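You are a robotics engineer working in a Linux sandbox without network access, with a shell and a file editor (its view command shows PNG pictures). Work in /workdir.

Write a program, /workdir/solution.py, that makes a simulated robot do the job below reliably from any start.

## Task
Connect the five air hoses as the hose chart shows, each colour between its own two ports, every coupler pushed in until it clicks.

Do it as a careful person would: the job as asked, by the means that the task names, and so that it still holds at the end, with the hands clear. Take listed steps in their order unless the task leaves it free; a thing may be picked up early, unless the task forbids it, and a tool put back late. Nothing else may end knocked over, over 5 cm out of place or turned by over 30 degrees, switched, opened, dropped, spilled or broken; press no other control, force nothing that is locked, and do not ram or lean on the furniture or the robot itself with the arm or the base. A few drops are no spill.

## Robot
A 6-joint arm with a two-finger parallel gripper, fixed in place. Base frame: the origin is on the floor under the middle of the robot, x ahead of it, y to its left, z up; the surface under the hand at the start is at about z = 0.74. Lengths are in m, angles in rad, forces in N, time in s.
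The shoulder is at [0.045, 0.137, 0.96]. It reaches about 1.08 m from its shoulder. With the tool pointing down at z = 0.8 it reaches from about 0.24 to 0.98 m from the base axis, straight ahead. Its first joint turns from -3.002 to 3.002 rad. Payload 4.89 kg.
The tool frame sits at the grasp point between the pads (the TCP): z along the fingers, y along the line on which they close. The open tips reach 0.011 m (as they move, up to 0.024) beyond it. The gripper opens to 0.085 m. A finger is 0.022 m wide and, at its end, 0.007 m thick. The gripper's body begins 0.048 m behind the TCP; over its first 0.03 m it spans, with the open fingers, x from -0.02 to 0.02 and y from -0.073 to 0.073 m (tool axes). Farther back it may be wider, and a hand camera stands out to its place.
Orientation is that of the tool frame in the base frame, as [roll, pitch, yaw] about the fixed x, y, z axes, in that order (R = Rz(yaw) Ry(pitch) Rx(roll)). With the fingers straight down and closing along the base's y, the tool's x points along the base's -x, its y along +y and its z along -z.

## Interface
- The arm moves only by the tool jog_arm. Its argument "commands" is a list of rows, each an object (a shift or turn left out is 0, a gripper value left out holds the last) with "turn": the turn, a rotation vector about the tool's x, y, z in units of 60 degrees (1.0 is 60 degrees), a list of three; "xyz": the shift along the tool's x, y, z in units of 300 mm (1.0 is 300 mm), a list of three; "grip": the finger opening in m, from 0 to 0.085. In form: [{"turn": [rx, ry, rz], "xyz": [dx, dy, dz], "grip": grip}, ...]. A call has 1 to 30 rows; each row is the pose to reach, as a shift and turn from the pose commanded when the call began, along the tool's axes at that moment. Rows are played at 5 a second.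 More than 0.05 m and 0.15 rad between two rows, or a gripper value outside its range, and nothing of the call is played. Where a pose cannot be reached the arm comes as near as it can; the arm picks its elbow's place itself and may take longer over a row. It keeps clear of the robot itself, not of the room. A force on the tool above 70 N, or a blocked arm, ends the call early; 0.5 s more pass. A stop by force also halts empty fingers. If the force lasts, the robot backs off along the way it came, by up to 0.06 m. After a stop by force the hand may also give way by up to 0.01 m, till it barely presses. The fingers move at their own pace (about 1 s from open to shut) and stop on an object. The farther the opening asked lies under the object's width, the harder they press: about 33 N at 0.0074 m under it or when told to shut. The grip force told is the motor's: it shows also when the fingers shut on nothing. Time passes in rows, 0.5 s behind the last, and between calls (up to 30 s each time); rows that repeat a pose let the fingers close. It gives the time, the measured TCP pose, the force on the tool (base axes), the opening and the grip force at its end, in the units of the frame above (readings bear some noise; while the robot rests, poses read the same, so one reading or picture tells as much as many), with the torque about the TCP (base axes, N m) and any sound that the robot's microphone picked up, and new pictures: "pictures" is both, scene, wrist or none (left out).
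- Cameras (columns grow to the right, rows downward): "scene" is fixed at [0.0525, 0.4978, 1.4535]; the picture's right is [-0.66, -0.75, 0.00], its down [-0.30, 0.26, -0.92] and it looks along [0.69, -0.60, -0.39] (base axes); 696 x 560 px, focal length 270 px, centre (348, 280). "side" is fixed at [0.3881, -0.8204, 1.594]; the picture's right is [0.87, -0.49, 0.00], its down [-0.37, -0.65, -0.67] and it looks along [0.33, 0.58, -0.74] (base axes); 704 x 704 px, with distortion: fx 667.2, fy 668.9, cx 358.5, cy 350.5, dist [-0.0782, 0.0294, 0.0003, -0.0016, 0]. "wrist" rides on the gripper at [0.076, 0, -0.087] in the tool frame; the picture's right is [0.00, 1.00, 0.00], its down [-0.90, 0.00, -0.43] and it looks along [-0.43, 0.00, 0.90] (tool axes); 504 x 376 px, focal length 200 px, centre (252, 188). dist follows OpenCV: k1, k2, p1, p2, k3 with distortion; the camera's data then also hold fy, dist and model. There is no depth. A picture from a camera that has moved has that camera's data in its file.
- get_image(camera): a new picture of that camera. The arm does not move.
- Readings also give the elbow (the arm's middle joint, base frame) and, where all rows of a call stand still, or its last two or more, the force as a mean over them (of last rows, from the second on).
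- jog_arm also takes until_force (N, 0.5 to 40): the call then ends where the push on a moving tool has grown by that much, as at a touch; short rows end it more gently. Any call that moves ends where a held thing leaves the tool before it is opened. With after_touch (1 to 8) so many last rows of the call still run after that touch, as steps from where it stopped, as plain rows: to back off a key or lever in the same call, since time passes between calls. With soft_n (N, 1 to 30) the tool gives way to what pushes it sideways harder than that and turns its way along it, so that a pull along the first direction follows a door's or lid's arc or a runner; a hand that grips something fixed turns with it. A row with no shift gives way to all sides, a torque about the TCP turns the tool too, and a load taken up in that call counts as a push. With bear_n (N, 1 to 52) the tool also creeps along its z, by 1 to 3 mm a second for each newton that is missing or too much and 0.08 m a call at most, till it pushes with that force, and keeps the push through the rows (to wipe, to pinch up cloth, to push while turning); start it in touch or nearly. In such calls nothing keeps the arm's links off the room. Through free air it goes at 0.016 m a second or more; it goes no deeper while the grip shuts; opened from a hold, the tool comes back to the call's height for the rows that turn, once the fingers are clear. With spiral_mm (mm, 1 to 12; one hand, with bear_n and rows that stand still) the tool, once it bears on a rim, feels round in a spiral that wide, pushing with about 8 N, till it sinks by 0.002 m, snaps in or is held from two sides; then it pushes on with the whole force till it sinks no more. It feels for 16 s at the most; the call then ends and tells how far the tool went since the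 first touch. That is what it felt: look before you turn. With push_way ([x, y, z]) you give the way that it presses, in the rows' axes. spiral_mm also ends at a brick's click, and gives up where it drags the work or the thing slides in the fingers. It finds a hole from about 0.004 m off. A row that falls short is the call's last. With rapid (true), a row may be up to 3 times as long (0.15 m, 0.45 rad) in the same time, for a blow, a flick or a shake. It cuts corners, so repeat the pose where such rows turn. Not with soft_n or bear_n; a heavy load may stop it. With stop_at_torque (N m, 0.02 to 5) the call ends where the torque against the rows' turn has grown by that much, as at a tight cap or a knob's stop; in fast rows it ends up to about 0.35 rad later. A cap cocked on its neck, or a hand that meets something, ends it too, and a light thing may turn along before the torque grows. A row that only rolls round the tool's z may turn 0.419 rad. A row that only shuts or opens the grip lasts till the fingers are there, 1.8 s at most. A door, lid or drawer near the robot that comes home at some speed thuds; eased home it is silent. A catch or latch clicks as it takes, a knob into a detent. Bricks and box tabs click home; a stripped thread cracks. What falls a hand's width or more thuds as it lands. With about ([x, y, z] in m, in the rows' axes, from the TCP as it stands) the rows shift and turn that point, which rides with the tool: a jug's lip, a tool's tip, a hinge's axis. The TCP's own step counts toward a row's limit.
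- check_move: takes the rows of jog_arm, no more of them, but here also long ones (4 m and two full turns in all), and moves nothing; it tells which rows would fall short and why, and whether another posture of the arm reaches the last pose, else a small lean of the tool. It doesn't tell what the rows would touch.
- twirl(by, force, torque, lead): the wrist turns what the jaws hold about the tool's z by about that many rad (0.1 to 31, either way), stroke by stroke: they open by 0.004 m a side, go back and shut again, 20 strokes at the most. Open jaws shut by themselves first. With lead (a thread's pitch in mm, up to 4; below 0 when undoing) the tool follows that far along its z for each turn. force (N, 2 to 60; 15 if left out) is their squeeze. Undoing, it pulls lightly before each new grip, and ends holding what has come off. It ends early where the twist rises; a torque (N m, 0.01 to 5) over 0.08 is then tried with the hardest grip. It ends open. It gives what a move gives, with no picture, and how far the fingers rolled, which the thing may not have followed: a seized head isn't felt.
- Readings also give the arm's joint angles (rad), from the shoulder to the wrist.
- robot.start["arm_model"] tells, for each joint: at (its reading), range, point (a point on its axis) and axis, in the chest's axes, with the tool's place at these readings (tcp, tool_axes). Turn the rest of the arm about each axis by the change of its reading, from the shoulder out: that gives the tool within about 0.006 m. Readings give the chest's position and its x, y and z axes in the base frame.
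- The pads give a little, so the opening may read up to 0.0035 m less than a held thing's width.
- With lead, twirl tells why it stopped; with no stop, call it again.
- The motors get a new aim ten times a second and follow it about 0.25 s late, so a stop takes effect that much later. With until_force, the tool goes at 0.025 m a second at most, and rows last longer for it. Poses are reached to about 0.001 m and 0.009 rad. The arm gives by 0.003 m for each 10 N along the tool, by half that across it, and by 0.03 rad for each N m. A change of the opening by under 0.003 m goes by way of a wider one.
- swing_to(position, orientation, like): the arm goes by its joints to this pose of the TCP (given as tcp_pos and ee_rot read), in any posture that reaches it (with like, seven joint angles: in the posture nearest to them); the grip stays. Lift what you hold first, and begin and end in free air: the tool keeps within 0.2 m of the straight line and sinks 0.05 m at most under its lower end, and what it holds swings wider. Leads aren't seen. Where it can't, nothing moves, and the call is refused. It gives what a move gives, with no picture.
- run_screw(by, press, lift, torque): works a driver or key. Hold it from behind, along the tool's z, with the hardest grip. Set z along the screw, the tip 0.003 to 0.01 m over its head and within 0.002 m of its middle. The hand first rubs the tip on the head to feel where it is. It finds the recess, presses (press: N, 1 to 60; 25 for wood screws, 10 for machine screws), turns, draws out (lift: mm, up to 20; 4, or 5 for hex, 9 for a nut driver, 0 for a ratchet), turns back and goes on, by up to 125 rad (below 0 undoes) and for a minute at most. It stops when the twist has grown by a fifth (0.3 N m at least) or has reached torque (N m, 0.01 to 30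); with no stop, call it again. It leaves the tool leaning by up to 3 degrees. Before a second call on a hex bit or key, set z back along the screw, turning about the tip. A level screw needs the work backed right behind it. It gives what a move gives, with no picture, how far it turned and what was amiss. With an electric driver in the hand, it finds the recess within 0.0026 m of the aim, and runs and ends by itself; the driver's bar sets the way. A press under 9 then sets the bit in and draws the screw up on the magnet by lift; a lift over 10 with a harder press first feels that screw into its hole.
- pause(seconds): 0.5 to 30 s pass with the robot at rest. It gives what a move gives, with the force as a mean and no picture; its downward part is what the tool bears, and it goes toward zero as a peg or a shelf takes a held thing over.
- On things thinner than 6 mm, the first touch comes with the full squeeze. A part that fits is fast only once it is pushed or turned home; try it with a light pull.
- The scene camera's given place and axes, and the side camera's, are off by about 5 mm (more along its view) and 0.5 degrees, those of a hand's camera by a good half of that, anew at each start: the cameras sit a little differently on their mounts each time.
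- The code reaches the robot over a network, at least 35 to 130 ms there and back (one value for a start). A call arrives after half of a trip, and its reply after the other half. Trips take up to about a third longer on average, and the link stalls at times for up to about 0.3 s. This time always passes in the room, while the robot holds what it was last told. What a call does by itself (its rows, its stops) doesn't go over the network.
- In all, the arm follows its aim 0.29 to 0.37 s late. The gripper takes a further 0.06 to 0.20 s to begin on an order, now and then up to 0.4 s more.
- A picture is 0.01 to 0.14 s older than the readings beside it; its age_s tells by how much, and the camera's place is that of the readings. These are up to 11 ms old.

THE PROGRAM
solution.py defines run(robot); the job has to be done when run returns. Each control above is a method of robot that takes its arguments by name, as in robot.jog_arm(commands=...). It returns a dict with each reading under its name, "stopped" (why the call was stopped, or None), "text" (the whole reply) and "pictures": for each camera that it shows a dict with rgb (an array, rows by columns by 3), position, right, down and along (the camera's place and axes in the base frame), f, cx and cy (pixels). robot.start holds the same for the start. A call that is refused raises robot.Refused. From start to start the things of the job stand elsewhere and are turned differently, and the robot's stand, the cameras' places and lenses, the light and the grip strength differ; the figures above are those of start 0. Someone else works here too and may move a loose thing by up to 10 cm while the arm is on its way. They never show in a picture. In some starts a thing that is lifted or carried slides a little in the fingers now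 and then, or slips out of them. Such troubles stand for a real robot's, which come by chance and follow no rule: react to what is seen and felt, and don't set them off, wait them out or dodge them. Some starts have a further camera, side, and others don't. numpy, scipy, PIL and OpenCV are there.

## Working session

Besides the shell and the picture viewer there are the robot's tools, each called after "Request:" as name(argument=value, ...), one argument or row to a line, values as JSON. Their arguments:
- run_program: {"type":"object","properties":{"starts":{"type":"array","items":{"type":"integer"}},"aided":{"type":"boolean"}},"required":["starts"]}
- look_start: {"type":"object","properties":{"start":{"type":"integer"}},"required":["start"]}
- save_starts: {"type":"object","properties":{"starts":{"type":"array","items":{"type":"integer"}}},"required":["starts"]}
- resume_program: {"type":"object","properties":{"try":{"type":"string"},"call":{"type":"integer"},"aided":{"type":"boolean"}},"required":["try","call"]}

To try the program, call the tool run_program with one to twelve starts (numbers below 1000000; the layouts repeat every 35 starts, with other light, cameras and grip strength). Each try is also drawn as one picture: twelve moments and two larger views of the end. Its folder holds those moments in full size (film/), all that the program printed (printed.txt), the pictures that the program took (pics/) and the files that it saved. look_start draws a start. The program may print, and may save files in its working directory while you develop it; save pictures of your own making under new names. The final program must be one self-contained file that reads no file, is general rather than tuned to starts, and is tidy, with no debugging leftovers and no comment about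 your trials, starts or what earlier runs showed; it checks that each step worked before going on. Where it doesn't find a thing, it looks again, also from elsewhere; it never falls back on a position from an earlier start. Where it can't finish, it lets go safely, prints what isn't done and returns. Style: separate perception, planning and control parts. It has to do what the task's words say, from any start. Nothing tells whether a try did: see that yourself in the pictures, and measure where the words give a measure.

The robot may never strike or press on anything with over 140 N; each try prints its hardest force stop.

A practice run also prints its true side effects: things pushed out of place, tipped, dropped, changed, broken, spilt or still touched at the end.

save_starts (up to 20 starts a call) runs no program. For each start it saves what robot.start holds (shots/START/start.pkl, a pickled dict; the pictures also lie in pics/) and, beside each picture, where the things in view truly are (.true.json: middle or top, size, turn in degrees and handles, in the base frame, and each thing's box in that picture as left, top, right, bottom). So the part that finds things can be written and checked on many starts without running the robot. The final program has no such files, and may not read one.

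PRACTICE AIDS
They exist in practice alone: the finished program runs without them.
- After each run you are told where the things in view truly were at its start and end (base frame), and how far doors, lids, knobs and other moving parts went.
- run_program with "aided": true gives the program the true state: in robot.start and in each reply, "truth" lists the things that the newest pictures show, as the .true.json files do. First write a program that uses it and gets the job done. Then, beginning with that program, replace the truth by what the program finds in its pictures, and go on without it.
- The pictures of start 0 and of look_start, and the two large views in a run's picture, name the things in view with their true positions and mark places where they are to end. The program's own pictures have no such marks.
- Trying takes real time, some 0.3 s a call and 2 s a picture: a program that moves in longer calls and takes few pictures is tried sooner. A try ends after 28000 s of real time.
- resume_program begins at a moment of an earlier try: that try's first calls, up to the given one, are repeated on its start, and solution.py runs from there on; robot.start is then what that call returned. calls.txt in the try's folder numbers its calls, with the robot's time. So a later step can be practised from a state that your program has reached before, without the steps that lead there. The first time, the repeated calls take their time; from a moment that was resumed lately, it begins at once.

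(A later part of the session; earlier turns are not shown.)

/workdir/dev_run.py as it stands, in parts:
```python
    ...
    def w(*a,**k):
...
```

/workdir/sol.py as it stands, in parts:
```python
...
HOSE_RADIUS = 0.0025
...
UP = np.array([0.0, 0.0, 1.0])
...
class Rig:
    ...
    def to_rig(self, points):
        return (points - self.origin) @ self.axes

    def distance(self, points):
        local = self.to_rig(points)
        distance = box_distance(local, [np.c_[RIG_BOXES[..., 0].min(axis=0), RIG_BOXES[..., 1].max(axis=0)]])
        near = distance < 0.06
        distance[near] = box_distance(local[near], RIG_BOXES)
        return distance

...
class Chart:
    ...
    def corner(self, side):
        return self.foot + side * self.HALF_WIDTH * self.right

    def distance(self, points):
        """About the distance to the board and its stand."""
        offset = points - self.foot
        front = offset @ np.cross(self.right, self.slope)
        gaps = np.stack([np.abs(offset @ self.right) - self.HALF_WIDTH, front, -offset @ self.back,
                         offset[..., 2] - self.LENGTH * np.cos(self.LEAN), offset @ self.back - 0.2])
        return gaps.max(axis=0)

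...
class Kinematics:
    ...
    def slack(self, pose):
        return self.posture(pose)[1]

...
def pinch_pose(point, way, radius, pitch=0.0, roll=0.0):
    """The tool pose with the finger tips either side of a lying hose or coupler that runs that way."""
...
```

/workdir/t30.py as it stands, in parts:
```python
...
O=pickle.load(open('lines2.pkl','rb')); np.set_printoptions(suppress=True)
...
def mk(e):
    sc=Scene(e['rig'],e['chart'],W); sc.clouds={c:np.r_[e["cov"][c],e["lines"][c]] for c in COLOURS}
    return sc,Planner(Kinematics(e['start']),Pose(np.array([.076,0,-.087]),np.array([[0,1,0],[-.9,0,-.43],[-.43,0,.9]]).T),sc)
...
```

```bash
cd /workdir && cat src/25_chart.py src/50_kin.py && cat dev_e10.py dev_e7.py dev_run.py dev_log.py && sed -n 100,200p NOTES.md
```

```text
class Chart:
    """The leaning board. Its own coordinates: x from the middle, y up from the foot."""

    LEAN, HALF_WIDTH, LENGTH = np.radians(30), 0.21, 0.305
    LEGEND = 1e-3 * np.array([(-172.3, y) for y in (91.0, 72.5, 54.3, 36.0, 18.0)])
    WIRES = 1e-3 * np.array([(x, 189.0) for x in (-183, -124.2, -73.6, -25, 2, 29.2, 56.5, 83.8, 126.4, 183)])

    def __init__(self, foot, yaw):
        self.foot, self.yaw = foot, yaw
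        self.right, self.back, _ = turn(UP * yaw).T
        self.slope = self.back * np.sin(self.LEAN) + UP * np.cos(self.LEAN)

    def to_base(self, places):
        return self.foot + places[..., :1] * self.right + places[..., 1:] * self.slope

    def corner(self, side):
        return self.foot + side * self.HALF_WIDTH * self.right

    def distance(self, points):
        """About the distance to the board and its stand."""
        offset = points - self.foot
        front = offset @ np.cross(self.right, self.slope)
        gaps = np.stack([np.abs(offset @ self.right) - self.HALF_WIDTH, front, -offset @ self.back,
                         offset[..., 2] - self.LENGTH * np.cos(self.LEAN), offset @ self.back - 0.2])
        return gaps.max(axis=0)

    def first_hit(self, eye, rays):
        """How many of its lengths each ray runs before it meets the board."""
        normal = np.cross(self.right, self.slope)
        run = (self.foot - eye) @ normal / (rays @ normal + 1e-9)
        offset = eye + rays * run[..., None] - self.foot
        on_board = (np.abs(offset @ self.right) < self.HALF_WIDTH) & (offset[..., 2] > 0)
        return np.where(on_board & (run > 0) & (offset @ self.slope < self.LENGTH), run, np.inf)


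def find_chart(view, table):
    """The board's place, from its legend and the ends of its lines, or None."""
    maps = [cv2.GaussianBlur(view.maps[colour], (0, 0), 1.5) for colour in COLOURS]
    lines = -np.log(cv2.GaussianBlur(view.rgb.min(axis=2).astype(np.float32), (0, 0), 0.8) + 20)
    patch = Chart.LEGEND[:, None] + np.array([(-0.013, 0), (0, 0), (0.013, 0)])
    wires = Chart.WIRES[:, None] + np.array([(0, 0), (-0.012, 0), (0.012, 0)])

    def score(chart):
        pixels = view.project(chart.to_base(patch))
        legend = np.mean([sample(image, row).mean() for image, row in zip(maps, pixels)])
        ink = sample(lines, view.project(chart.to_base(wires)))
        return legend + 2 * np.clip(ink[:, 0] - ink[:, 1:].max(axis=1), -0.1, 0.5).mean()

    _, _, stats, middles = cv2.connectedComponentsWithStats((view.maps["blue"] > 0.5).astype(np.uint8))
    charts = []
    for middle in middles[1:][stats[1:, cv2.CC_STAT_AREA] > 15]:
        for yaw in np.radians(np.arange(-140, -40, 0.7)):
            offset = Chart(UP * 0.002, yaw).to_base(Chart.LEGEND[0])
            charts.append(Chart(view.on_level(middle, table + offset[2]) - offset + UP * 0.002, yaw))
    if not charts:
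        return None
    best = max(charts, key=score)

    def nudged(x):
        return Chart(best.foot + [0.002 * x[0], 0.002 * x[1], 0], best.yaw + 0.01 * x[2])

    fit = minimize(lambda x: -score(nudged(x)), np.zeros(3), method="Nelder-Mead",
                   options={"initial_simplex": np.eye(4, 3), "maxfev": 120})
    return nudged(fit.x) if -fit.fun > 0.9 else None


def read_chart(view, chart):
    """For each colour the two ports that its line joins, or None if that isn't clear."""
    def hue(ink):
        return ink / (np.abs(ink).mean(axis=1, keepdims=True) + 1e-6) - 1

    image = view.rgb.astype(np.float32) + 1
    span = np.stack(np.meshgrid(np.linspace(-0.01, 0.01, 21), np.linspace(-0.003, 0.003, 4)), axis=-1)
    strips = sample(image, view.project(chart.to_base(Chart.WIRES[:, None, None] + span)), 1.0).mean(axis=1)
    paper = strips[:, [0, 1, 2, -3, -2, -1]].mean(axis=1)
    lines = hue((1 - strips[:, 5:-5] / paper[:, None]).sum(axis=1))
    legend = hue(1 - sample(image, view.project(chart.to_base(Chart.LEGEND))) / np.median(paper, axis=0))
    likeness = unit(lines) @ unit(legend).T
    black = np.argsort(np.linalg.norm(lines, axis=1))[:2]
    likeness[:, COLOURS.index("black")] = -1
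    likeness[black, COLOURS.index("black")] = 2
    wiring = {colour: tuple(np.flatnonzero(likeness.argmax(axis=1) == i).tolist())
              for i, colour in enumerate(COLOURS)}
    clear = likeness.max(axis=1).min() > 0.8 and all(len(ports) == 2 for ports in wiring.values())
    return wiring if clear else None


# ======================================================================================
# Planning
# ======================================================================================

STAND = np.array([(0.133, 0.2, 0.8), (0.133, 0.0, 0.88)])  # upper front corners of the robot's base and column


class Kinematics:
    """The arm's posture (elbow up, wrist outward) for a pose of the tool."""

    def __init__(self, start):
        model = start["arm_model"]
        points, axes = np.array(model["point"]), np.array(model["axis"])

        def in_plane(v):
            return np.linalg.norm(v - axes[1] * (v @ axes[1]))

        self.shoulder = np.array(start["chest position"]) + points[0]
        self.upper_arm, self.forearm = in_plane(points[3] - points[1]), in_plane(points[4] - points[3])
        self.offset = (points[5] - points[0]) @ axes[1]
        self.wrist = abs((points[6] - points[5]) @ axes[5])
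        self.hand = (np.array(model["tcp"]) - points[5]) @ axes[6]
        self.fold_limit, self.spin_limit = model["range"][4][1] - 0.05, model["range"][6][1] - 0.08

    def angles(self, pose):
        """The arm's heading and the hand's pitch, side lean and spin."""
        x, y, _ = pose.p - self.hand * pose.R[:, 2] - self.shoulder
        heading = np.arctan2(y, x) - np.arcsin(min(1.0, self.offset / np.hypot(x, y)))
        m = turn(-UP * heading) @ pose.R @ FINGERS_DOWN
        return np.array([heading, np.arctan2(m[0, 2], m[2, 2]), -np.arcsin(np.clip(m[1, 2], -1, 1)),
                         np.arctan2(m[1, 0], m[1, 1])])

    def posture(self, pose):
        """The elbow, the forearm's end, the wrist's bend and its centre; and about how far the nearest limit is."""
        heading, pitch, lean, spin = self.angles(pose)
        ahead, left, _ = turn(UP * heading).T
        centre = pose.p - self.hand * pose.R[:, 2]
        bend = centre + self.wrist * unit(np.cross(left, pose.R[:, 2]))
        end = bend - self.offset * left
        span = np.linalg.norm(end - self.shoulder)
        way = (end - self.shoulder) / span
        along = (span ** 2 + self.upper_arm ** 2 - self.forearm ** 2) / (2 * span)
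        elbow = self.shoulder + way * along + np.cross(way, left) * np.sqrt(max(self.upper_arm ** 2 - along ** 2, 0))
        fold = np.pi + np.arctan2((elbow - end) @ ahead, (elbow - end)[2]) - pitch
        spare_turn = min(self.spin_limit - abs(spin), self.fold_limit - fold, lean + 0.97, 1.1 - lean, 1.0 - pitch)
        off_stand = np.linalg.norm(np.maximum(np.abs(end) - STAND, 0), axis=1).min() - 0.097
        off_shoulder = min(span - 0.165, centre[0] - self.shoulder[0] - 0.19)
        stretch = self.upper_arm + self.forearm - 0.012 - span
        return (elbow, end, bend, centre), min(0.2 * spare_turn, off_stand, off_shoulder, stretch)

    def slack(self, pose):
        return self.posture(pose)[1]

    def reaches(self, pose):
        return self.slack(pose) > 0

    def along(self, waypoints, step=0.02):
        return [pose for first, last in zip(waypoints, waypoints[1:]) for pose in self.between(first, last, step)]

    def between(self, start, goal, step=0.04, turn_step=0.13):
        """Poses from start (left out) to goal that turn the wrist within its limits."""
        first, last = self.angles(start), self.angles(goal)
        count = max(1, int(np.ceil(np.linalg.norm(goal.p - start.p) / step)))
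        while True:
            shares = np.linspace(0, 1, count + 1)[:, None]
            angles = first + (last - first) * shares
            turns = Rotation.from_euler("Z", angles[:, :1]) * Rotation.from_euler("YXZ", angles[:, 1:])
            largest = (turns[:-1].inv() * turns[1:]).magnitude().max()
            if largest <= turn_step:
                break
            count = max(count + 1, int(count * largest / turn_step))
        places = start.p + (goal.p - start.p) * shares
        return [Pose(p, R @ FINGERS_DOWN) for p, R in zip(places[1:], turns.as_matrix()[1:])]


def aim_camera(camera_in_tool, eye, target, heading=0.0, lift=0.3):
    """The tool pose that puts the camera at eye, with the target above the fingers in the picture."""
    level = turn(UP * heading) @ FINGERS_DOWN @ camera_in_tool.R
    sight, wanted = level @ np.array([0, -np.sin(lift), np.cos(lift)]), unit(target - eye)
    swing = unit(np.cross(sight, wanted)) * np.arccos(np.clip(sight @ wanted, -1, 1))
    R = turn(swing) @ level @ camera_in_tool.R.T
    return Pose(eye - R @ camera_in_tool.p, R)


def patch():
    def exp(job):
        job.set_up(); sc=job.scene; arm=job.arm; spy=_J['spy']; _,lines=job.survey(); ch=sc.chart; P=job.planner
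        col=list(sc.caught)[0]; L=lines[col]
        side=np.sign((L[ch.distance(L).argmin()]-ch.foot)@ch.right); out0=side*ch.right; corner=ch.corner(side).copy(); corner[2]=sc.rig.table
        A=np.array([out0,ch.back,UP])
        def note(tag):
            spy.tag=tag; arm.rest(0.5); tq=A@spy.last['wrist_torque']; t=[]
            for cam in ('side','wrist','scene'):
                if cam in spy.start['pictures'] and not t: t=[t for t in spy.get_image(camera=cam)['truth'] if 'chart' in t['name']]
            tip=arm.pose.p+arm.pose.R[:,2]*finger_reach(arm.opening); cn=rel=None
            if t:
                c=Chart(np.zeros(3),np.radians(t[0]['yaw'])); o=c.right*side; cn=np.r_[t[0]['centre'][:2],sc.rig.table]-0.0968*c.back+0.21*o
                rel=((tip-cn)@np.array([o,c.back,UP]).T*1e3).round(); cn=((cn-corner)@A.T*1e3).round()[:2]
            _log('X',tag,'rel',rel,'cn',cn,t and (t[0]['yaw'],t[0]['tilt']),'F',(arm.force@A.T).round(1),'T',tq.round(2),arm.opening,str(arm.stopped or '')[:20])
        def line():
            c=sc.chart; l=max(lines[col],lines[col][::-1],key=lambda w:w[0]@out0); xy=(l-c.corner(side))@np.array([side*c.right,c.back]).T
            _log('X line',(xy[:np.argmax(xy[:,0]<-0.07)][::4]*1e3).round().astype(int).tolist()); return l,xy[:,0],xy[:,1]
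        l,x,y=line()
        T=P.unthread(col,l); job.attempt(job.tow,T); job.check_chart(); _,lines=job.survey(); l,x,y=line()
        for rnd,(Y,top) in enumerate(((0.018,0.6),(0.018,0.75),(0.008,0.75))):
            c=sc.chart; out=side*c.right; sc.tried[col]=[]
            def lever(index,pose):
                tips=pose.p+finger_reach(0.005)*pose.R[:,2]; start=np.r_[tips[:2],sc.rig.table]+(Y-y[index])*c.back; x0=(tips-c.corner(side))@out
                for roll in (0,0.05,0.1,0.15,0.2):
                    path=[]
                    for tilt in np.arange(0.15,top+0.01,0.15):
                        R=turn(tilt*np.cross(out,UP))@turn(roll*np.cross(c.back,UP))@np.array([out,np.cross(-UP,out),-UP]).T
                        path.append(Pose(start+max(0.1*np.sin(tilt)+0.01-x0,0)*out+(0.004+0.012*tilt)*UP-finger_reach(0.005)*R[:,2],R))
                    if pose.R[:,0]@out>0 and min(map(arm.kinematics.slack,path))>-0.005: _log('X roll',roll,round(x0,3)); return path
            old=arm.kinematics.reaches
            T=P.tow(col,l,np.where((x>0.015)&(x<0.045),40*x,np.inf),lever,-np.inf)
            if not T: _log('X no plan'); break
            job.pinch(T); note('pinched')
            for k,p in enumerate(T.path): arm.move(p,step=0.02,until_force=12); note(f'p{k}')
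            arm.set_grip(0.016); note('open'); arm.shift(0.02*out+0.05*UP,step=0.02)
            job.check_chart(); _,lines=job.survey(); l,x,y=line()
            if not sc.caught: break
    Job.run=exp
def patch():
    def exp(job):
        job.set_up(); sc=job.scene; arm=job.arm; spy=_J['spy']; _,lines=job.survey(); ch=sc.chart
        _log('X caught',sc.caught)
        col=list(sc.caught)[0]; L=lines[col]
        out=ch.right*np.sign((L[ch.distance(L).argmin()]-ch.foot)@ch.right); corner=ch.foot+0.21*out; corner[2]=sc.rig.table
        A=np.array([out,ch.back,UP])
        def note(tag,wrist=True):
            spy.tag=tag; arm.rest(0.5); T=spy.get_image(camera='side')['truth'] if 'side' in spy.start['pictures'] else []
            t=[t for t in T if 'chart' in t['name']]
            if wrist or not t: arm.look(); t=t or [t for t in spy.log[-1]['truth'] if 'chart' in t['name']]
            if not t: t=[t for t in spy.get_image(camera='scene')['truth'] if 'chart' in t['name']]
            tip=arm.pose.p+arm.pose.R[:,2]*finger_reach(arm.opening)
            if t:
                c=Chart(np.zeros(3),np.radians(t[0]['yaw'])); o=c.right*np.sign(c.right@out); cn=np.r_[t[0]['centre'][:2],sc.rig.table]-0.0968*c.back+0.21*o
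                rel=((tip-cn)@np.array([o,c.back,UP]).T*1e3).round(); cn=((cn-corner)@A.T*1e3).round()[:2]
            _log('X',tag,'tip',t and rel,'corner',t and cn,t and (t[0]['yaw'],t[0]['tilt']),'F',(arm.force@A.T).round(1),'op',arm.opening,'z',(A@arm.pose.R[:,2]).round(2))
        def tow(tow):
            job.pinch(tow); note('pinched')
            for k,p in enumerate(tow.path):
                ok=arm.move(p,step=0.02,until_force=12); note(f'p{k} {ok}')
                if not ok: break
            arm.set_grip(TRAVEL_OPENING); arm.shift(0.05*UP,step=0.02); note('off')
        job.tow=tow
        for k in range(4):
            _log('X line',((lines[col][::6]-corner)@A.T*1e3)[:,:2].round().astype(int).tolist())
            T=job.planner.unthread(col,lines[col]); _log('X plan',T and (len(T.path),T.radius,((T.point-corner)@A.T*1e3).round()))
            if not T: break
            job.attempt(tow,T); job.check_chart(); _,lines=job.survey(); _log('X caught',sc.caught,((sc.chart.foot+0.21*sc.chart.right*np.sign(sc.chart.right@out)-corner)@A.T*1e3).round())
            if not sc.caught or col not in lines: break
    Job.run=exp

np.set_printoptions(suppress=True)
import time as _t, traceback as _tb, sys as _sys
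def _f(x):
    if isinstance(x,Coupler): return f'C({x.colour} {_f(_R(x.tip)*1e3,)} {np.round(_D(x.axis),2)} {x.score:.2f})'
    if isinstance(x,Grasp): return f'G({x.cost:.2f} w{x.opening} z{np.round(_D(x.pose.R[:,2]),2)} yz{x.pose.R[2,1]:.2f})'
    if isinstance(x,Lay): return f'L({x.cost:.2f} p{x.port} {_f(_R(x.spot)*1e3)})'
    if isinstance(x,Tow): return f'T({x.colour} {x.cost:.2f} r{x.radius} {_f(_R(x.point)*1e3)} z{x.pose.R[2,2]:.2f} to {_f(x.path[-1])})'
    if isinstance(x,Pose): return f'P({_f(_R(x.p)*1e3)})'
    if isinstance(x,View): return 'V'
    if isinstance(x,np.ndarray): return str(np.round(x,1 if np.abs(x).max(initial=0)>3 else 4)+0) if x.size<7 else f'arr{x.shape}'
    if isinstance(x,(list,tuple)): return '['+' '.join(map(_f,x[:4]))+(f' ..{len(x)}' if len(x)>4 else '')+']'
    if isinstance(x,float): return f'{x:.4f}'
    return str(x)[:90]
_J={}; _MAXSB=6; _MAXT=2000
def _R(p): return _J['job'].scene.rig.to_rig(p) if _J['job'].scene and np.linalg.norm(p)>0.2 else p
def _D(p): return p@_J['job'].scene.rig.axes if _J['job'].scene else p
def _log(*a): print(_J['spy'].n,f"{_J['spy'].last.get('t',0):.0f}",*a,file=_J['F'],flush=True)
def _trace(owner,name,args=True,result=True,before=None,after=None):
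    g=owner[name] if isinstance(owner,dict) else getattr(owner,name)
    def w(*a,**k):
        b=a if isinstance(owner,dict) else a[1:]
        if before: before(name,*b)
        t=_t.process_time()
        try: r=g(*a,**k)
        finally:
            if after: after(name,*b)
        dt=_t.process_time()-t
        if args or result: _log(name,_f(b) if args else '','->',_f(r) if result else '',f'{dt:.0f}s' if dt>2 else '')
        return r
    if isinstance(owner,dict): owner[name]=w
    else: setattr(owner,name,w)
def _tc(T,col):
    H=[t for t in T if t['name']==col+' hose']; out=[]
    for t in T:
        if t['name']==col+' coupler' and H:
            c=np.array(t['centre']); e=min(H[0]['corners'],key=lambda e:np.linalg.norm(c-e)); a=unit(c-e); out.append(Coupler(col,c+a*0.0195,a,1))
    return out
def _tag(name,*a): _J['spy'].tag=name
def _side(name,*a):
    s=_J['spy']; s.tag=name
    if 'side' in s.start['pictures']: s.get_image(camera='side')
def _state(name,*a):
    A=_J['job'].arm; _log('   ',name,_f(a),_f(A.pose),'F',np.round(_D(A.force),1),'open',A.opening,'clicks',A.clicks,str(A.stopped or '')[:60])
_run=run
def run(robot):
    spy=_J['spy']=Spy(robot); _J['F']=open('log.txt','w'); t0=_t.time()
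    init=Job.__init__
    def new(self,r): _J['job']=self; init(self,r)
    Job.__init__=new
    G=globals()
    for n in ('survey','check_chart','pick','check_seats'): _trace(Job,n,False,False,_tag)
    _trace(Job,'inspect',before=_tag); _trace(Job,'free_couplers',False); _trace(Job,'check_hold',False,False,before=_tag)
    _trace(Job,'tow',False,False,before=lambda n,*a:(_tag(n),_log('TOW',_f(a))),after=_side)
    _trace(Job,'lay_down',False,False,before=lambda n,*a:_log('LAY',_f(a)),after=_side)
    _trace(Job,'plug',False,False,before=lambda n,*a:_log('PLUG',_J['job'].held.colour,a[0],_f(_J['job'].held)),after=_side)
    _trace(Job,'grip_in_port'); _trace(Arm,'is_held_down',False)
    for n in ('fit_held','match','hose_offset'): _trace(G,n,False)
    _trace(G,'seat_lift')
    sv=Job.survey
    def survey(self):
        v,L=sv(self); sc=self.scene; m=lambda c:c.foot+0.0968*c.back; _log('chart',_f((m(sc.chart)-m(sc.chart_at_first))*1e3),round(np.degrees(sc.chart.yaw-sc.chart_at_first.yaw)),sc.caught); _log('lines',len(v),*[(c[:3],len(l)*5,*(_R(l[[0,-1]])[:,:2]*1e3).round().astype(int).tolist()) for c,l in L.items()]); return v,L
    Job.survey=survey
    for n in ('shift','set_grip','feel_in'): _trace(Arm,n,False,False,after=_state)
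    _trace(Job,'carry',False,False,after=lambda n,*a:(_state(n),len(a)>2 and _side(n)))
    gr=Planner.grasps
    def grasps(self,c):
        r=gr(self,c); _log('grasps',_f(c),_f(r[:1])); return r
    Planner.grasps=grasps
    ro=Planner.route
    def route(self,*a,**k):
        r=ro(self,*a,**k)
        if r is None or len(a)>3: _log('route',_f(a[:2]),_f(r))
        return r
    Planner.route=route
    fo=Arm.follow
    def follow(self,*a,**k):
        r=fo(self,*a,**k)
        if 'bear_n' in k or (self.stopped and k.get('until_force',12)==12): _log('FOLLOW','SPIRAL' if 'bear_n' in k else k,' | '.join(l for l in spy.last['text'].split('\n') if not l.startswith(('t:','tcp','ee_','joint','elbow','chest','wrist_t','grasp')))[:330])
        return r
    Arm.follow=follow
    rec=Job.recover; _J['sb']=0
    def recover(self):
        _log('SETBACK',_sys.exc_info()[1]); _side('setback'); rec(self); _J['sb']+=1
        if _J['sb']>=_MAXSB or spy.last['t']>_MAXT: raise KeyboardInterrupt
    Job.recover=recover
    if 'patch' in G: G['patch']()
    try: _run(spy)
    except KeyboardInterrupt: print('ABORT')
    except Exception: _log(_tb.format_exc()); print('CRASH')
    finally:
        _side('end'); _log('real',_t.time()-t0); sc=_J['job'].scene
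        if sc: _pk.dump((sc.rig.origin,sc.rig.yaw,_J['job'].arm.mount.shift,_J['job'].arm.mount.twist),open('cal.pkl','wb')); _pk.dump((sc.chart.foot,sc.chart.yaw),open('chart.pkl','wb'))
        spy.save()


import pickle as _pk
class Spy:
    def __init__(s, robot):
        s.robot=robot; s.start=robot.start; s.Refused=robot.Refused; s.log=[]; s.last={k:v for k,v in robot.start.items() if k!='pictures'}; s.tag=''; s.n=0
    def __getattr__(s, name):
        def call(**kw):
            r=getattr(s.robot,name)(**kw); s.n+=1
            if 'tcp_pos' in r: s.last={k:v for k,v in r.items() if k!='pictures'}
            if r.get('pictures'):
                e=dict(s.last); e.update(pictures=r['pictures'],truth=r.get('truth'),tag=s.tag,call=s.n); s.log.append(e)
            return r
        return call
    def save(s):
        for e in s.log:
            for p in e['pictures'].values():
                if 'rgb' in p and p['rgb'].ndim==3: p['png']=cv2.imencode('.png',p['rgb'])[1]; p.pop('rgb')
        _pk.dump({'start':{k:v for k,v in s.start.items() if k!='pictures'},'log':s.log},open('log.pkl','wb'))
```

```bash
cd /workdir && cat mo.py cr.py t30.py t32.py ev.py; ls runs | tail -20; grep " X " runs/025_start*/log.txt | cut -c1-200
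```

```text
# mo.py RUN call[,call..] : true top-down sketch + mosaic of the survey ending at these calls
from dl import *
import glob
ims=[]
for a in sys.argv[1:]:
    r,calls=a.split(':'); r=glob.glob(f'runs/*{r}')[-1] if '_' in r else sorted(glob.glob(f'runs/*_start{r}'))[-1]
    D=pickle.load(open(r+'/log.pkl','rb')); o,y,sh,tw=pickle.load(open(r+'/cal.pkl','rb')); rig=Rig(o,y); chart=Chart(*pickle.load(open(r+'/chart.pkl','rb')))
    m=Mount(); m.shift,m.twist=sh,tw
    def V(e):
        p=dict(e['pictures']['wrist']); p['rgb']=cv2.imdecode(p['png'],1); return View(p,Pose(np.array(e['tcp_pos']),Rotation.from_euler('xyz',e['ee_rot']).as_matrix()),e['opening'],m)
    W=[e for e in D['log'] if 'wrist' in e['pictures']]; m.white=table_colour(V(W[0]))
    for c in calls.split(','):
        E=[e for e in W if e['tag']=='survey' and e['call']<=int(c)][-6:]; vs=[V(e) for e in E]
        u,v=np.meshgrid(np.arange(-0.40,0.8,0.002),np.arange(0.42,-0.28,-0.002)); g=rig.to_base(np.stack([u,v,0*u+0.0025],-1)); S=[]
        for w in vs:
            w.mask(rig,chart); px=w.project(g); S.append(np.where(sample(w.plain,px)[...,None]>0.9,sample(w.rgb.astype(np.float32),px),np.nan))
        import warnings; warnings.simplefilter('ignore')
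        im=np.nan_to_num(np.nanmedian(S,axis=0)/m.white*190).clip(0,255).astype(np.uint8)
        P=lambda p:(int((p[0]+0.4)/0.002),int((0.42-p[1])/0.002))
        cv2.line(im,*[P(rig.to_rig(chart.foot+s*0.21*chart.right)) for s in(-1,1)],(255,0,255),1)
        cv2.putText(im,f"{r.split('start')[1]} {E[-1]['call']}",(5,20),0,.6,(255,0,255),2); ims.append(im)
save('v/a.png',mont(ims,2))
# cr.py cols RUN:cam:call[,call..] ... -> v/a.png   (nearest picture of that camera at or after the call)
from dl import *
ims=[]; C={}
for a in sys.argv[2:]:
    r,cam,calls=a.split(':'); import glob; r=glob.glob(f'runs/*{r}')[-1] if '_' in r else sorted(glob.glob(f'runs/*_start{r}'))[-1]
    if r not in C: C={r:pickle.load(open(r+'/log.pkl','rb'))}
    for c in calls.split(','):
        e=next((e for e in C[r]['log'] if cam in e['pictures'] and e['call']>=int(c)),None)
        if e is None: continue
        im=cv2.imdecode(e['pictures'][cam]['png'],1)
        if cam=='side': im=np.ascontiguousarray(im[170:546,120:624])
        cv2.putText(im,f"{r.split('start')[1]} {e['call']} {e['tag']}",(5,20),0,.6,(255,0,255),2); ims.append(im)
save('v/a.png',mont(ims,int(sys.argv[1])))
from dl import *
O=pickle.load(open('lines2.pkl','rb')); np.set_printoptions(suppress=True)
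W=dict(blue=(2,3),red=(1,4),yellow=(0,6),green=(5,8),black=(7,9))
def mk(e):
    sc=Scene(e['rig'],e['chart'],W); sc.clouds={c:np.r_[e["cov"][c],e["lines"][c]] for c in COLOURS}
    return sc,Planner(Kinematics(e['start']),Pose(np.array([.076,0,-.087]),np.array([[0,1,0],[-.9,0,-.43],[-.43,0,.9]]).T),sc)
def f(T,L):
    if T is None: return 'NONE'
    i=np.linalg.norm(L-T.point,axis=1).argmin(); return f's{min(i,len(L)-i)*5}'
if __name__=='__main__':
  for k,e in O.items():
    rig=e['rig']; sc,P=mk(e); L={c:min(l,l[::-1],key=lambda w:rig.to_rig(w[0])[0]) for c,l in e['lines'].items()}
    g=lambda c:' '.join('%.1f'%min([x.cost for x in P.grasps(end_coupler(c,l,rig.table))]+[9]) for l in (L[c],L[c][::-1]))
    o=[k,round(rig.origin[0],2),*[c[0]+'%d,%d'%tuple(rig.to_rig(L[c][0])[:2]*1e3) for c in ('black','red','yellow')],'| B',g('black'),f(P.fetch('black',L['black']),L['black'])]
    sc.seated={7,9,5,8,2,3}
    o+=['| R',g('red'),f(P.fetch('red',L['red']),L['red']),'| Y',f(P.fetch('yellow',L['yellow']),L['yellow'])]
    sc.seated|={1,4}
    o+=[g('yellow'),f(P.fetch('yellow',L['yellow']),L['yellow'])]
    print(*o,flush=True)
from t30 import *
for k in (5,10,15):
    e=O[k]; rig=e['rig']; sc,P=mk(e); col='red' if k==10 else 'black'; L=e['lines'][col]; ch=sc.chart
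    out=ch.right*np.sign((L[ch.distance(L).argmin()]-ch.foot)@ch.right); c=ch.foot+.21*out; A=np.array([out,ch.back,UP])
    F=lambda p:(A@(p-c)*1e3).round().astype(int).tolist()
    for sh in (0,.04,.08) if k==10 else (0,):
        d=sh*(-.86*out-.5*ch.back)
        ch2=Chart(ch.foot+d,ch.yaw); sc.chart=ch2; c=ch2.foot+.21*out; L2=L+d; sc.clouds[col]=np.r_[e['cov'][col],L]+d
        t=time.time(); T=P.unthread(col,L2); print(k,sh,T and (round(T.cost,2),T.radius,F(T.point),(A@T.pose.R[:,2]).round(2),len(T.path),F(T.path[-1].p)),round(time.time()-t))
        L3=max(L2,L2[::-1],key=lambda w:w[0]@out).copy(); xy=(L3-c)@A.T; f=np.argmax(xy[:,1]<0); L3[:f]=L3[f]+np.arange(f,0,-1)[:,None]*.005*unit(out+.28*ch.back)
        sc.clouds[col]=L3; T=P.unthread(col,L3); print('   lever',T and (round(T.cost,2),T.radius,F(T.point),(A@T.pose.R[:,2]).round(2),len(T.path),F(T.path[-1].p)))
        print('   slack', [round(P.kinematics.slack(pinch_pose(c+.03*out+.01*ch.back,out,HOSE_RADIUS,p,r)),3) for p,r in ((0,0),(.25,0),(.5,0),(.25,.16),(.25,-.16),(.9,0))])
# ev.py RUNDIR... : compact event list
import sys,re
for d in sys.argv[1:]:
    out=[]; sp=0
    for l in open(d+'/log.txt'):
        w=l.split()
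        if len(w)<3: continue
        if w[2]=='PLUG': out.append(f"{w[3][:3]}{w[4]}@{w[0]}"); sp=0
        elif w[2]=='TOW': out.append(f"tow{w[3][3:6]}{w[5][-2]}@{w[0]}")
        elif w[2]=='SETBACK': out.append(f"[{w[0]} {' '.join(w[3:])[-30:]}]")
        elif w[2]=='grip_in_port': out.append(f"GRIP{w[4]}{w[-1][0]}@{w[0]}")
        elif w[2]=='FOLLOW':
            if 'SPIRAL' in l:
                if sp or 'snap' not in l: out.append('sp'+'+-'['snap' not in l])
                sp+=1
            else: out.append('STOP@'+w[0])
        elif w[2]=='is_held_down' and 'False' in l: out.append('LOOSE')
        elif w[2]=='real': out.append(f't={w[1]} real={float(w[3]):.0f}')
        elif 'Error' in l: out.append(l.strip()[:100])
    print(d.split('start')[1],' '.join(out))
022_start180
022_start185
022_start190
022_start245
022_start249
022_start257
022_start265
022_start271
022_start272
022_start274
022_start277
022_start279
023_start145
023_start150
023_start155
024_start145
024_start150
024_start155
025_start145
025_start155
runs/025_start145/log.txt:39 55 X line [[103, 113], [86, 104], [70, 93], [53, 84], [36, 74], [17, 65], [0, 56], [-15, 44], [-27, 28], [-39, 12], [-51, -4], [-69, -13]]
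runs/025_start145/log.txt:72 112 X line [[124, 8], [104, 10], [85, 15], [65, 17], [45, 19], [26, 22], [7, 19], [-10, 9], [-28, 1], [-46, -7], [-64, -17]]
runs/025_start145/log.txt:72 112 X roll 0.05 0.026
runs/025_start145/log.txt:82 128 X pinched rel [24. 20.  2.] cn [11.  8.] (-104.0, 0) F [ 0.   0.1 -0.1] T [-0.02 -0.04  0.03] 0.0041 
runs/025_start145/log.txt:85 130 X p0 rel [26. 17.  5.] cn [9. 7.] (-104.0, 0) F [ 0.8  0.1 -0.1] T [0.01 0.02 0.01] 0.0041 
runs/025_start145/log.txt:88 133 X p1 rel [33. 16.  8.] cn [16.  8.] (-103.0, 0) F [ 0.7  0.4 -0.1] T [-0.08  0.35 -0.16] 0.0041 
runs/025_start145/log.txt:91 135 X p2 rel [41.  6. 11.] cn [24. 12.] (-94.0, 0) F [0.9 0.1 3.2] T [ 0.15  0.6  -0.15] 0.0041 
runs/025_start145/log.txt:94 138 X p3 rel [47. -6. 12.] cn [29. 16.] (-88.0, 0) F [ 1.2 -0.6  6.3] T [ 0.27  1.23 -0.45] 0.0041 
runs/025_start145/log.txt:97 141 X open rel [49. -7. 10.] cn [27. 17.] (-88.0, 0) F [ 1.3 -0.1  1.1] T [ 0.06  0.17 -0.1 ] 0.0162 
runs/025_start145/log.txt:119 174 X line [[144, -29], [127, -21], [108, -15], [90, -8], [71, -2], [52, 4], [32, 9], [13, 11], [-6, 6], [-23, -5], [-41, -12], [-60, -18]]
runs/025_start145/log.txt:119 174 X roll 0.05 0.033
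runs/025_start145/log.txt:129 190 X pinched rel [32.  8.  4.] cn [27. 17.] (-88.0, 0) F [-0.2 -0.8  1.2] T [-0.02  0.    0.  ] 0.0039 
runs/025_start145/log.txt:132 193 X p0 rel [30. 10.  6.] cn [29. 22.] (-87.0, 0) F [-0.   0.  -0.6] T [-0.02  0.02  0.  ] 0.0039 
runs/025_start145/log.txt:135 195 X p1 rel [34.  8.  8.] cn [30. 23.] (-84.0, 0) F [-0.1  0.5  0.6] T [-0.12  0.69 -0.34] 0.0039 
runs/025_start145/log.txt:138 198 X p2 rel [41.  5.  9.] cn [40. 24.] (-76.0, 0) F [-0.   0.6  1.4] T [-0.03  0.12 -0.02] 0.0039 
runs/025_start145/log.txt:141 200 X p3 rel [53. -1. 11.] cn [39. 24.] (-74.0, 0) F [ 0.5 -0.   0.2] T [-0.02  0.07 -0.02] 0.0039 
runs/025_start145/log.txt:144 202 X p4 rel [65. -6. 13.] cn [38. 25.] (-74.0, 0) F [ 1.3 -0.8  1.9] T [-0.04  0.23  0.07] 0.0039 
runs/025_start145/log.txt:147 206 X open rel [ 64. -11.  12.] cn [36. 29.] (-73.0, 0) F [ 1.6 -0.4  2. ] T [0.01 0.25 0.04] 0.0161 
runs/025_start145/log.txt:169 241 X line [[170, -60], [151, -54], [133, -46], [115, -38], [97, -29], [81, -17], [64, -7], [45, -1], [25, 1], [6, -5], [-13, -8], [-33, -12], [-52, -18]]
runs/025_start145/log.txt:169 241 X roll 0.1 0.046
runs/025_start145/log.txt:179 259 X pinched rel [46. -5.  4.] cn [36. 29.] (-73.0, 0) F [ 0.8 -0.4  1.2] T [-0.05 -0.02  0.  ] 0.0037 
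runs/025_start145/log.txt:182 261 X p0 rel [44.  4.  5.] cn [36. 29.] (-73.0, 0) F [-0.2 -0.2  0.3] T [ 0.    0.02 -0.03] 0.0037 
runs/025_start145/log.txt:185 264 X p1 rel [45.  4.  8.] cn [36. 29.] (-73.0, 0) F [-0.1  0.1 -0.2] T [-0.02  0.    0.02] 0.0037 
runs/025_start145/log.txt:188 266 X p2 rel [53.  3.  9.] cn [36. 29.] (-73.0, 0) F [0.6 0.2 0.2] T [-0.03  0.06 -0.08] 0.0037 
runs/025_start145/log.txt:191 268 X p3 rel [66.  4. 12.] cn [36. 29.] (-73.0, 0) F [-0.1  0.1  0. ] T [-0.02  0.01 -0.01] 0.0037 
runs/025_start145/log.txt:194 271 X p4 rel [77.  3. 13.] cn [36. 29.] (-73.0, 0) F [-0.1 -0.1  0.1] T [-0.03  0.01 -0.01] 0.0037 
runs/025_start145/log.txt:197 274 X open rel [77.  3. 12.] cn [36. 29.] (-73.0, 0) F [-0.2 -0.   0.1] T [ 0.02 -0.    0.  ] 0.0161 
runs/025_start145/log.txt:219 308 X line [[197, -61], [181, -48], [163, -43], [145, -33], [128, -23], [113, -11], [96, 0], [76, 5], [57, 6], [38, 1], [18, -5], [-1, -10], [-20, -17], [-39, -22], [-59,
runs/025_start155/log.txt:39 52 X line [[104, 70], [87, 60], [69, 54], [51, 46], [32, 39], [13, 33], [-5, 26], [-19, 13], [-32, -2], [-48, -14], [-66, -22]]
runs/025_start155/log.txt:71 105 X line [[111, -11], [92, -6], [73, -1], [54, 4], [35, 10], [15, 14], [-4, 15], [-21, 4], [-38, -6], [-55, -16]]
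runs/025_start155/log.txt:71 105 X roll 0.1 0.025
runs/025_start155/log.txt:81 121 X pinched rel [26. 11.  0.] cn [9. 1.] (-75.0, 0) F [-0.4 -0.2  0. ] T [0.04 0.   0.01] 0.0034 
runs/025_start155/log.txt:84 123 X p0 rel [26. 15.  6.] cn [10.  5.] (-76.0, 0) F [ 0.8 -0.1 -0.1] T [ 0.05 -0.09  0.01] 0.0034 
runs/025_start155/log.txt:87 126 X p1 rel [36. 12.  9.] cn [13.  6.] (-80.0, 0) F [-0.   0.2  1.1] T [-0.02 -0.36  0.16] 0.0034 
runs/025_start155/log.txt:90 128 X p2 rel [46. 10.  9.] cn [18.  5.] (-82.0, 0) F [0.9 0.8 0. ] T [ 0.12 -0.42  0.22] 0.0034 
runs/025_start155/log.txt:93 130 X p3 rel [52.  2. 11.] cn [25.  8.] (-88.0, 0) F [0.2 0.3 2.4] T [-0.01 -0.42  0.21] 0.0034 
runs/025_start155/log.txt:96 133 X open rel [55.  2. 11.] cn [23.  7.] (-88.0, 0) F [ 0.8  0.7 -0.1] T [ 0.02 -0.1   0.04] 0.0156 
runs/025_start155/log.txt:118 165 X line [[140, 14], [120, 14], [101, 10], [81, 9], [61, 10], [42, 11], [22, 13], [3, 9], [-13, -4], [-30, -13], [-49, -18], [-68, -24]]
runs/025_start155/log.txt:118 165 X roll 0.05 0.022
runs/025_start155/log.txt:128 182 X pinched rel [23. 12. -0.] cn [23.  8.] (-88.0, 0) F [-0.1  1.   2.6] T [-0.06 -0.02  0.01] 0.0035 
runs/025_start155/log.txt:131 185 X p0 rel [24.  9.  5.] cn [23. 18.] (-90.0, 0) F [ 0.6  0.6 -0.6] T [ 0.18 -0.18  0.15] 0.0035 
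runs/025_start155/log.txt:134 187 X p1 rel [33.  7.  9.] cn [28. 18.] (-95.0, 0) F [0.7 1.  0.5] T [ 0.1  -0.62  0.4 ] 0.0035 
runs/025_start155/log.txt:137 189 X p2 rel [49.  5.  9.] cn [27. 18.] (-95.0, 0) F [ 0.  -0.1  0.5] T [-0.01 -0.02 -0.01] 0.0035 
runs/025_start155/log.txt:140 192 X p3 rel [62.  2. 12.] cn [27. 18.] (-95.0, 0) F [0.2 0.3 0.9] T [ 0.04 -0.01 -0.03] 0.0035 
runs/025_start155/log.txt:143 194 X p4 rel [74.  2. 13.] cn [27. 18.] (-95.0, 0) F [-0.3 -0.   1. ] T [-0.   -0.02 -0.04] 0.0035 
runs/025_start155/log.txt:146 197 X open rel [74.  2. 13.] cn [27. 18.] (-95.0, 0) F [-0.   0.5 -0.2] T [-0.02  0.   -0.03] 0.0154 
runs/025_start155/log.txt:168 228 X line [[188, -2], [169, -6], [149, -4], [130, -3], [110, -2], [90, 2], [71, 6], [51, 8], [33, 1], [15, -7], [-5, -9], [-24, -14], [-43, -19], [-63, -23]]
```

```bash
cd /workdir && python3 cr.py 3 145:side:82,94,147 155:side:81,93,146 && ls start0/pics && ls runs/025_start145 runs/025_start145/film | head -30
```

```text
000_scene.json
000_scene.png
000_side.json
000_side.png
000_wrist.json
000_wrist.png
runs/025_start145:
cal.pkl
calls.txt
chart.pkl
film
film.png
log.pkl
log.txt
pics
printed.txt
solution.py

runs/025_start145/film:
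00_0s.png
01_20s.png
02_36s.png
03_61s.png
04_84s.png
05_102s.png
06_125s.png
07_148s.png
08_174s.png
09_219s.png
10_263s.png
11_310s.png
```

View /workdir/v/a.png

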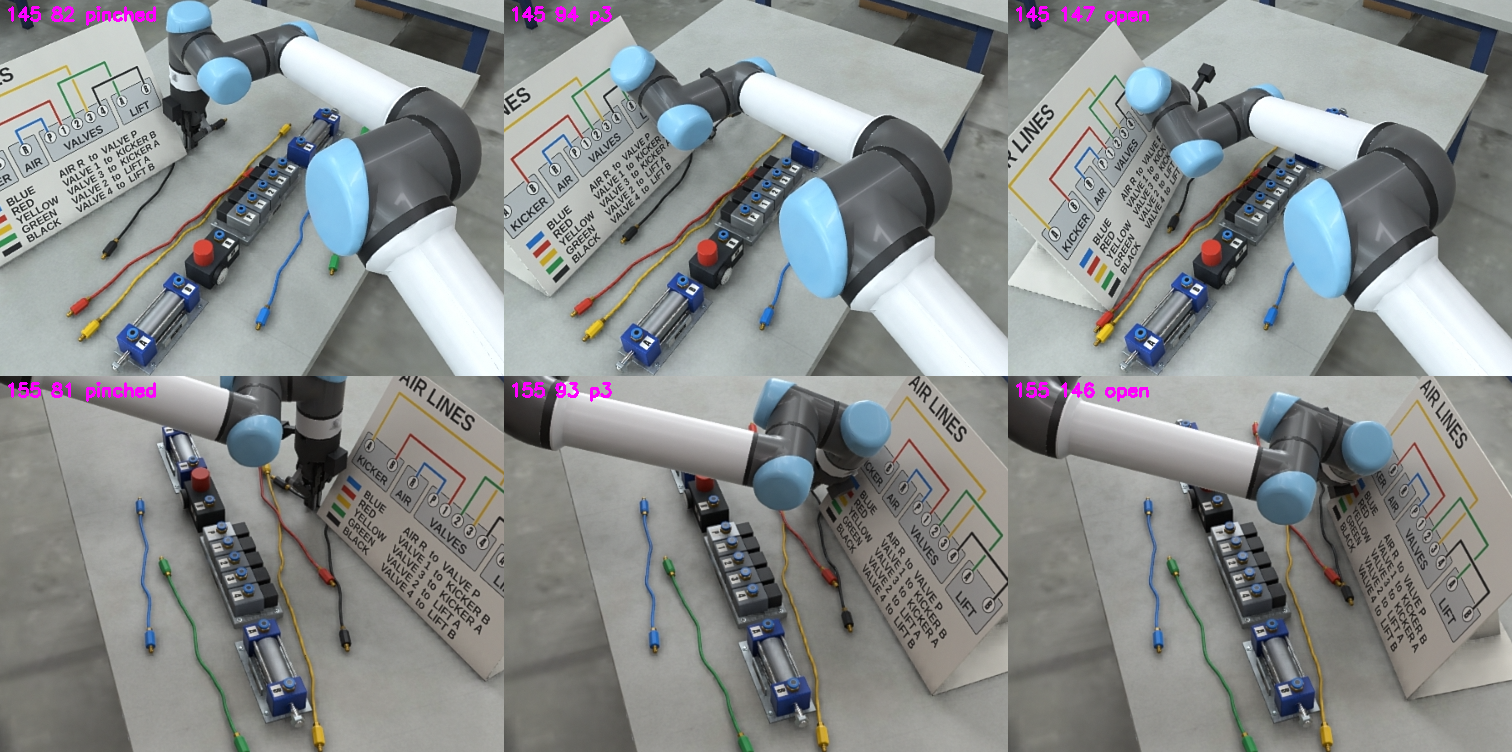

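```bash
cd /workdir && python3 - <<'E'
from t30 import *
for k in (5,10,15):
    e=O[k]; rig=e['rig']; sc,P=mk(e); col='red' if k==10 else 'black'; L=e['lines'][col]; ch=sc.chart
    side=np.sign((L[ch.distance(L).argmin()]-ch.foot)@ch.right); out=ch.right*side; c=ch.corner(side); A=np.array([out,ch.back,UP])
    L=max(L,L[::-1],key=lambda w:w[0]@out)
    print(k,'corner',c.round(3),'yaw',np.degrees(ch.yaw).round(),'rig',rig.to_rig(c).round(3),'shoulder',((P.kinematics.shoulder-c)@A.T).round(3))
    print(((L[::4]-c)@A.T*1e3)[:,:2].round().astype(int).tolist())
    print('slack',{(p,r):round(P.kinematics.slack(pinch_pose(c+.025*out+.015*ch.back,out,HOSE_RADIUS,p,r)),3) for p,r in ((0,0),(.25,0),(.5,0),(0,.16),(0,-.16),(0,.3),(0,-.3))})
E
python3 cr.py 3 023_start150:side:1,50,80 023_start150:wrist:10,30,45
```

```text
5 corner [ 0.929 -0.264  0.742] yaw -104.0 rig [0.384 0.201 0.002] shoulder [-0.046 -0.907  0.218]
[[105, 100], [88, 90], [72, 79], [54, 71], [36, 63], [18, 54], [0, 46], [-14, 32], [-27, 17], [-39, 1], [-54, -12], [-71, -22], [-88, -33], [-104, -44], [-123, -50], [-143, -53], [-161, -61], [-178, -71], [-196, -81], [-214, -89], [-232, -95], [-249, -107]]
slack {(0, 0): np.float64(-0.012), (0.25, 0): np.float64(-0.009), (0.5, 0): np.float64(-0.009), (0, 0.16): np.float64(0.03), (0, -0.16): np.float64(-0.057), (0, 0.3): np.float64(0.064), (0, -0.3): np.float64(-0.097)}
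10 corner [ 0.983 -0.255  0.742] yaw -93.0 rig [0.425 0.207 0.002] shoulder [-0.206 -0.935  0.218]
[[66, 68], [49, 57], [36, 42], [21, 29], [7, 16], [-6, 1], [-22, -10], [-39, -20], [-56, -30], [-74, -38], [-92, -46], [-111, -52], [-130, -58], [-148, -64], [-168, -70], [-187, -74], [-206, -79], [-225, -85], [-244, -92], [-262, -98], [-282, -102], [-301, -107], [-319, -114]]
slack {(0, 0): np.float64(-0.065), (0.25, 0): np.float64(-0.053), (0.5, 0): np.float64(-0.044), (0, 0.16): np.float64(-0.024), (0, -0.16): np.float64(-0.109), (0, 0.3): np.float64(0.009), (0, -0.3): np.float64(-0.148)}
15 corner [ 0.907 -0.197  0.742] yaw -75.0 rig [0.268 0.18  0.002] shoulder [ 0.41  -0.767  0.219]
[[102, 69], [86, 58], [67, 52], [49, 44], [30, 37], [11, 32], [-7, 22], [-20, 8], [-34, -6], [-51, -16], [-70, -24], [-86, -35], [-103, -46], [-120, -57], [-139, -62], [-157, -69], [-175, -78], [-190, -91], [-206, -103], [-223, -113], [-239, -125], [-256, -134]]
slack {(0, 0): np.float64(0.042), (0.25, 0): np.float64(0.014), (0.5, 0): np.float64(-0.023), (0, 0.16): np.float64(0.002), (0, -0.16): np.float64(0.08), (0, 0.3): np.float64(-0.034), (0, -0.3): np.float64(0.111)}
```

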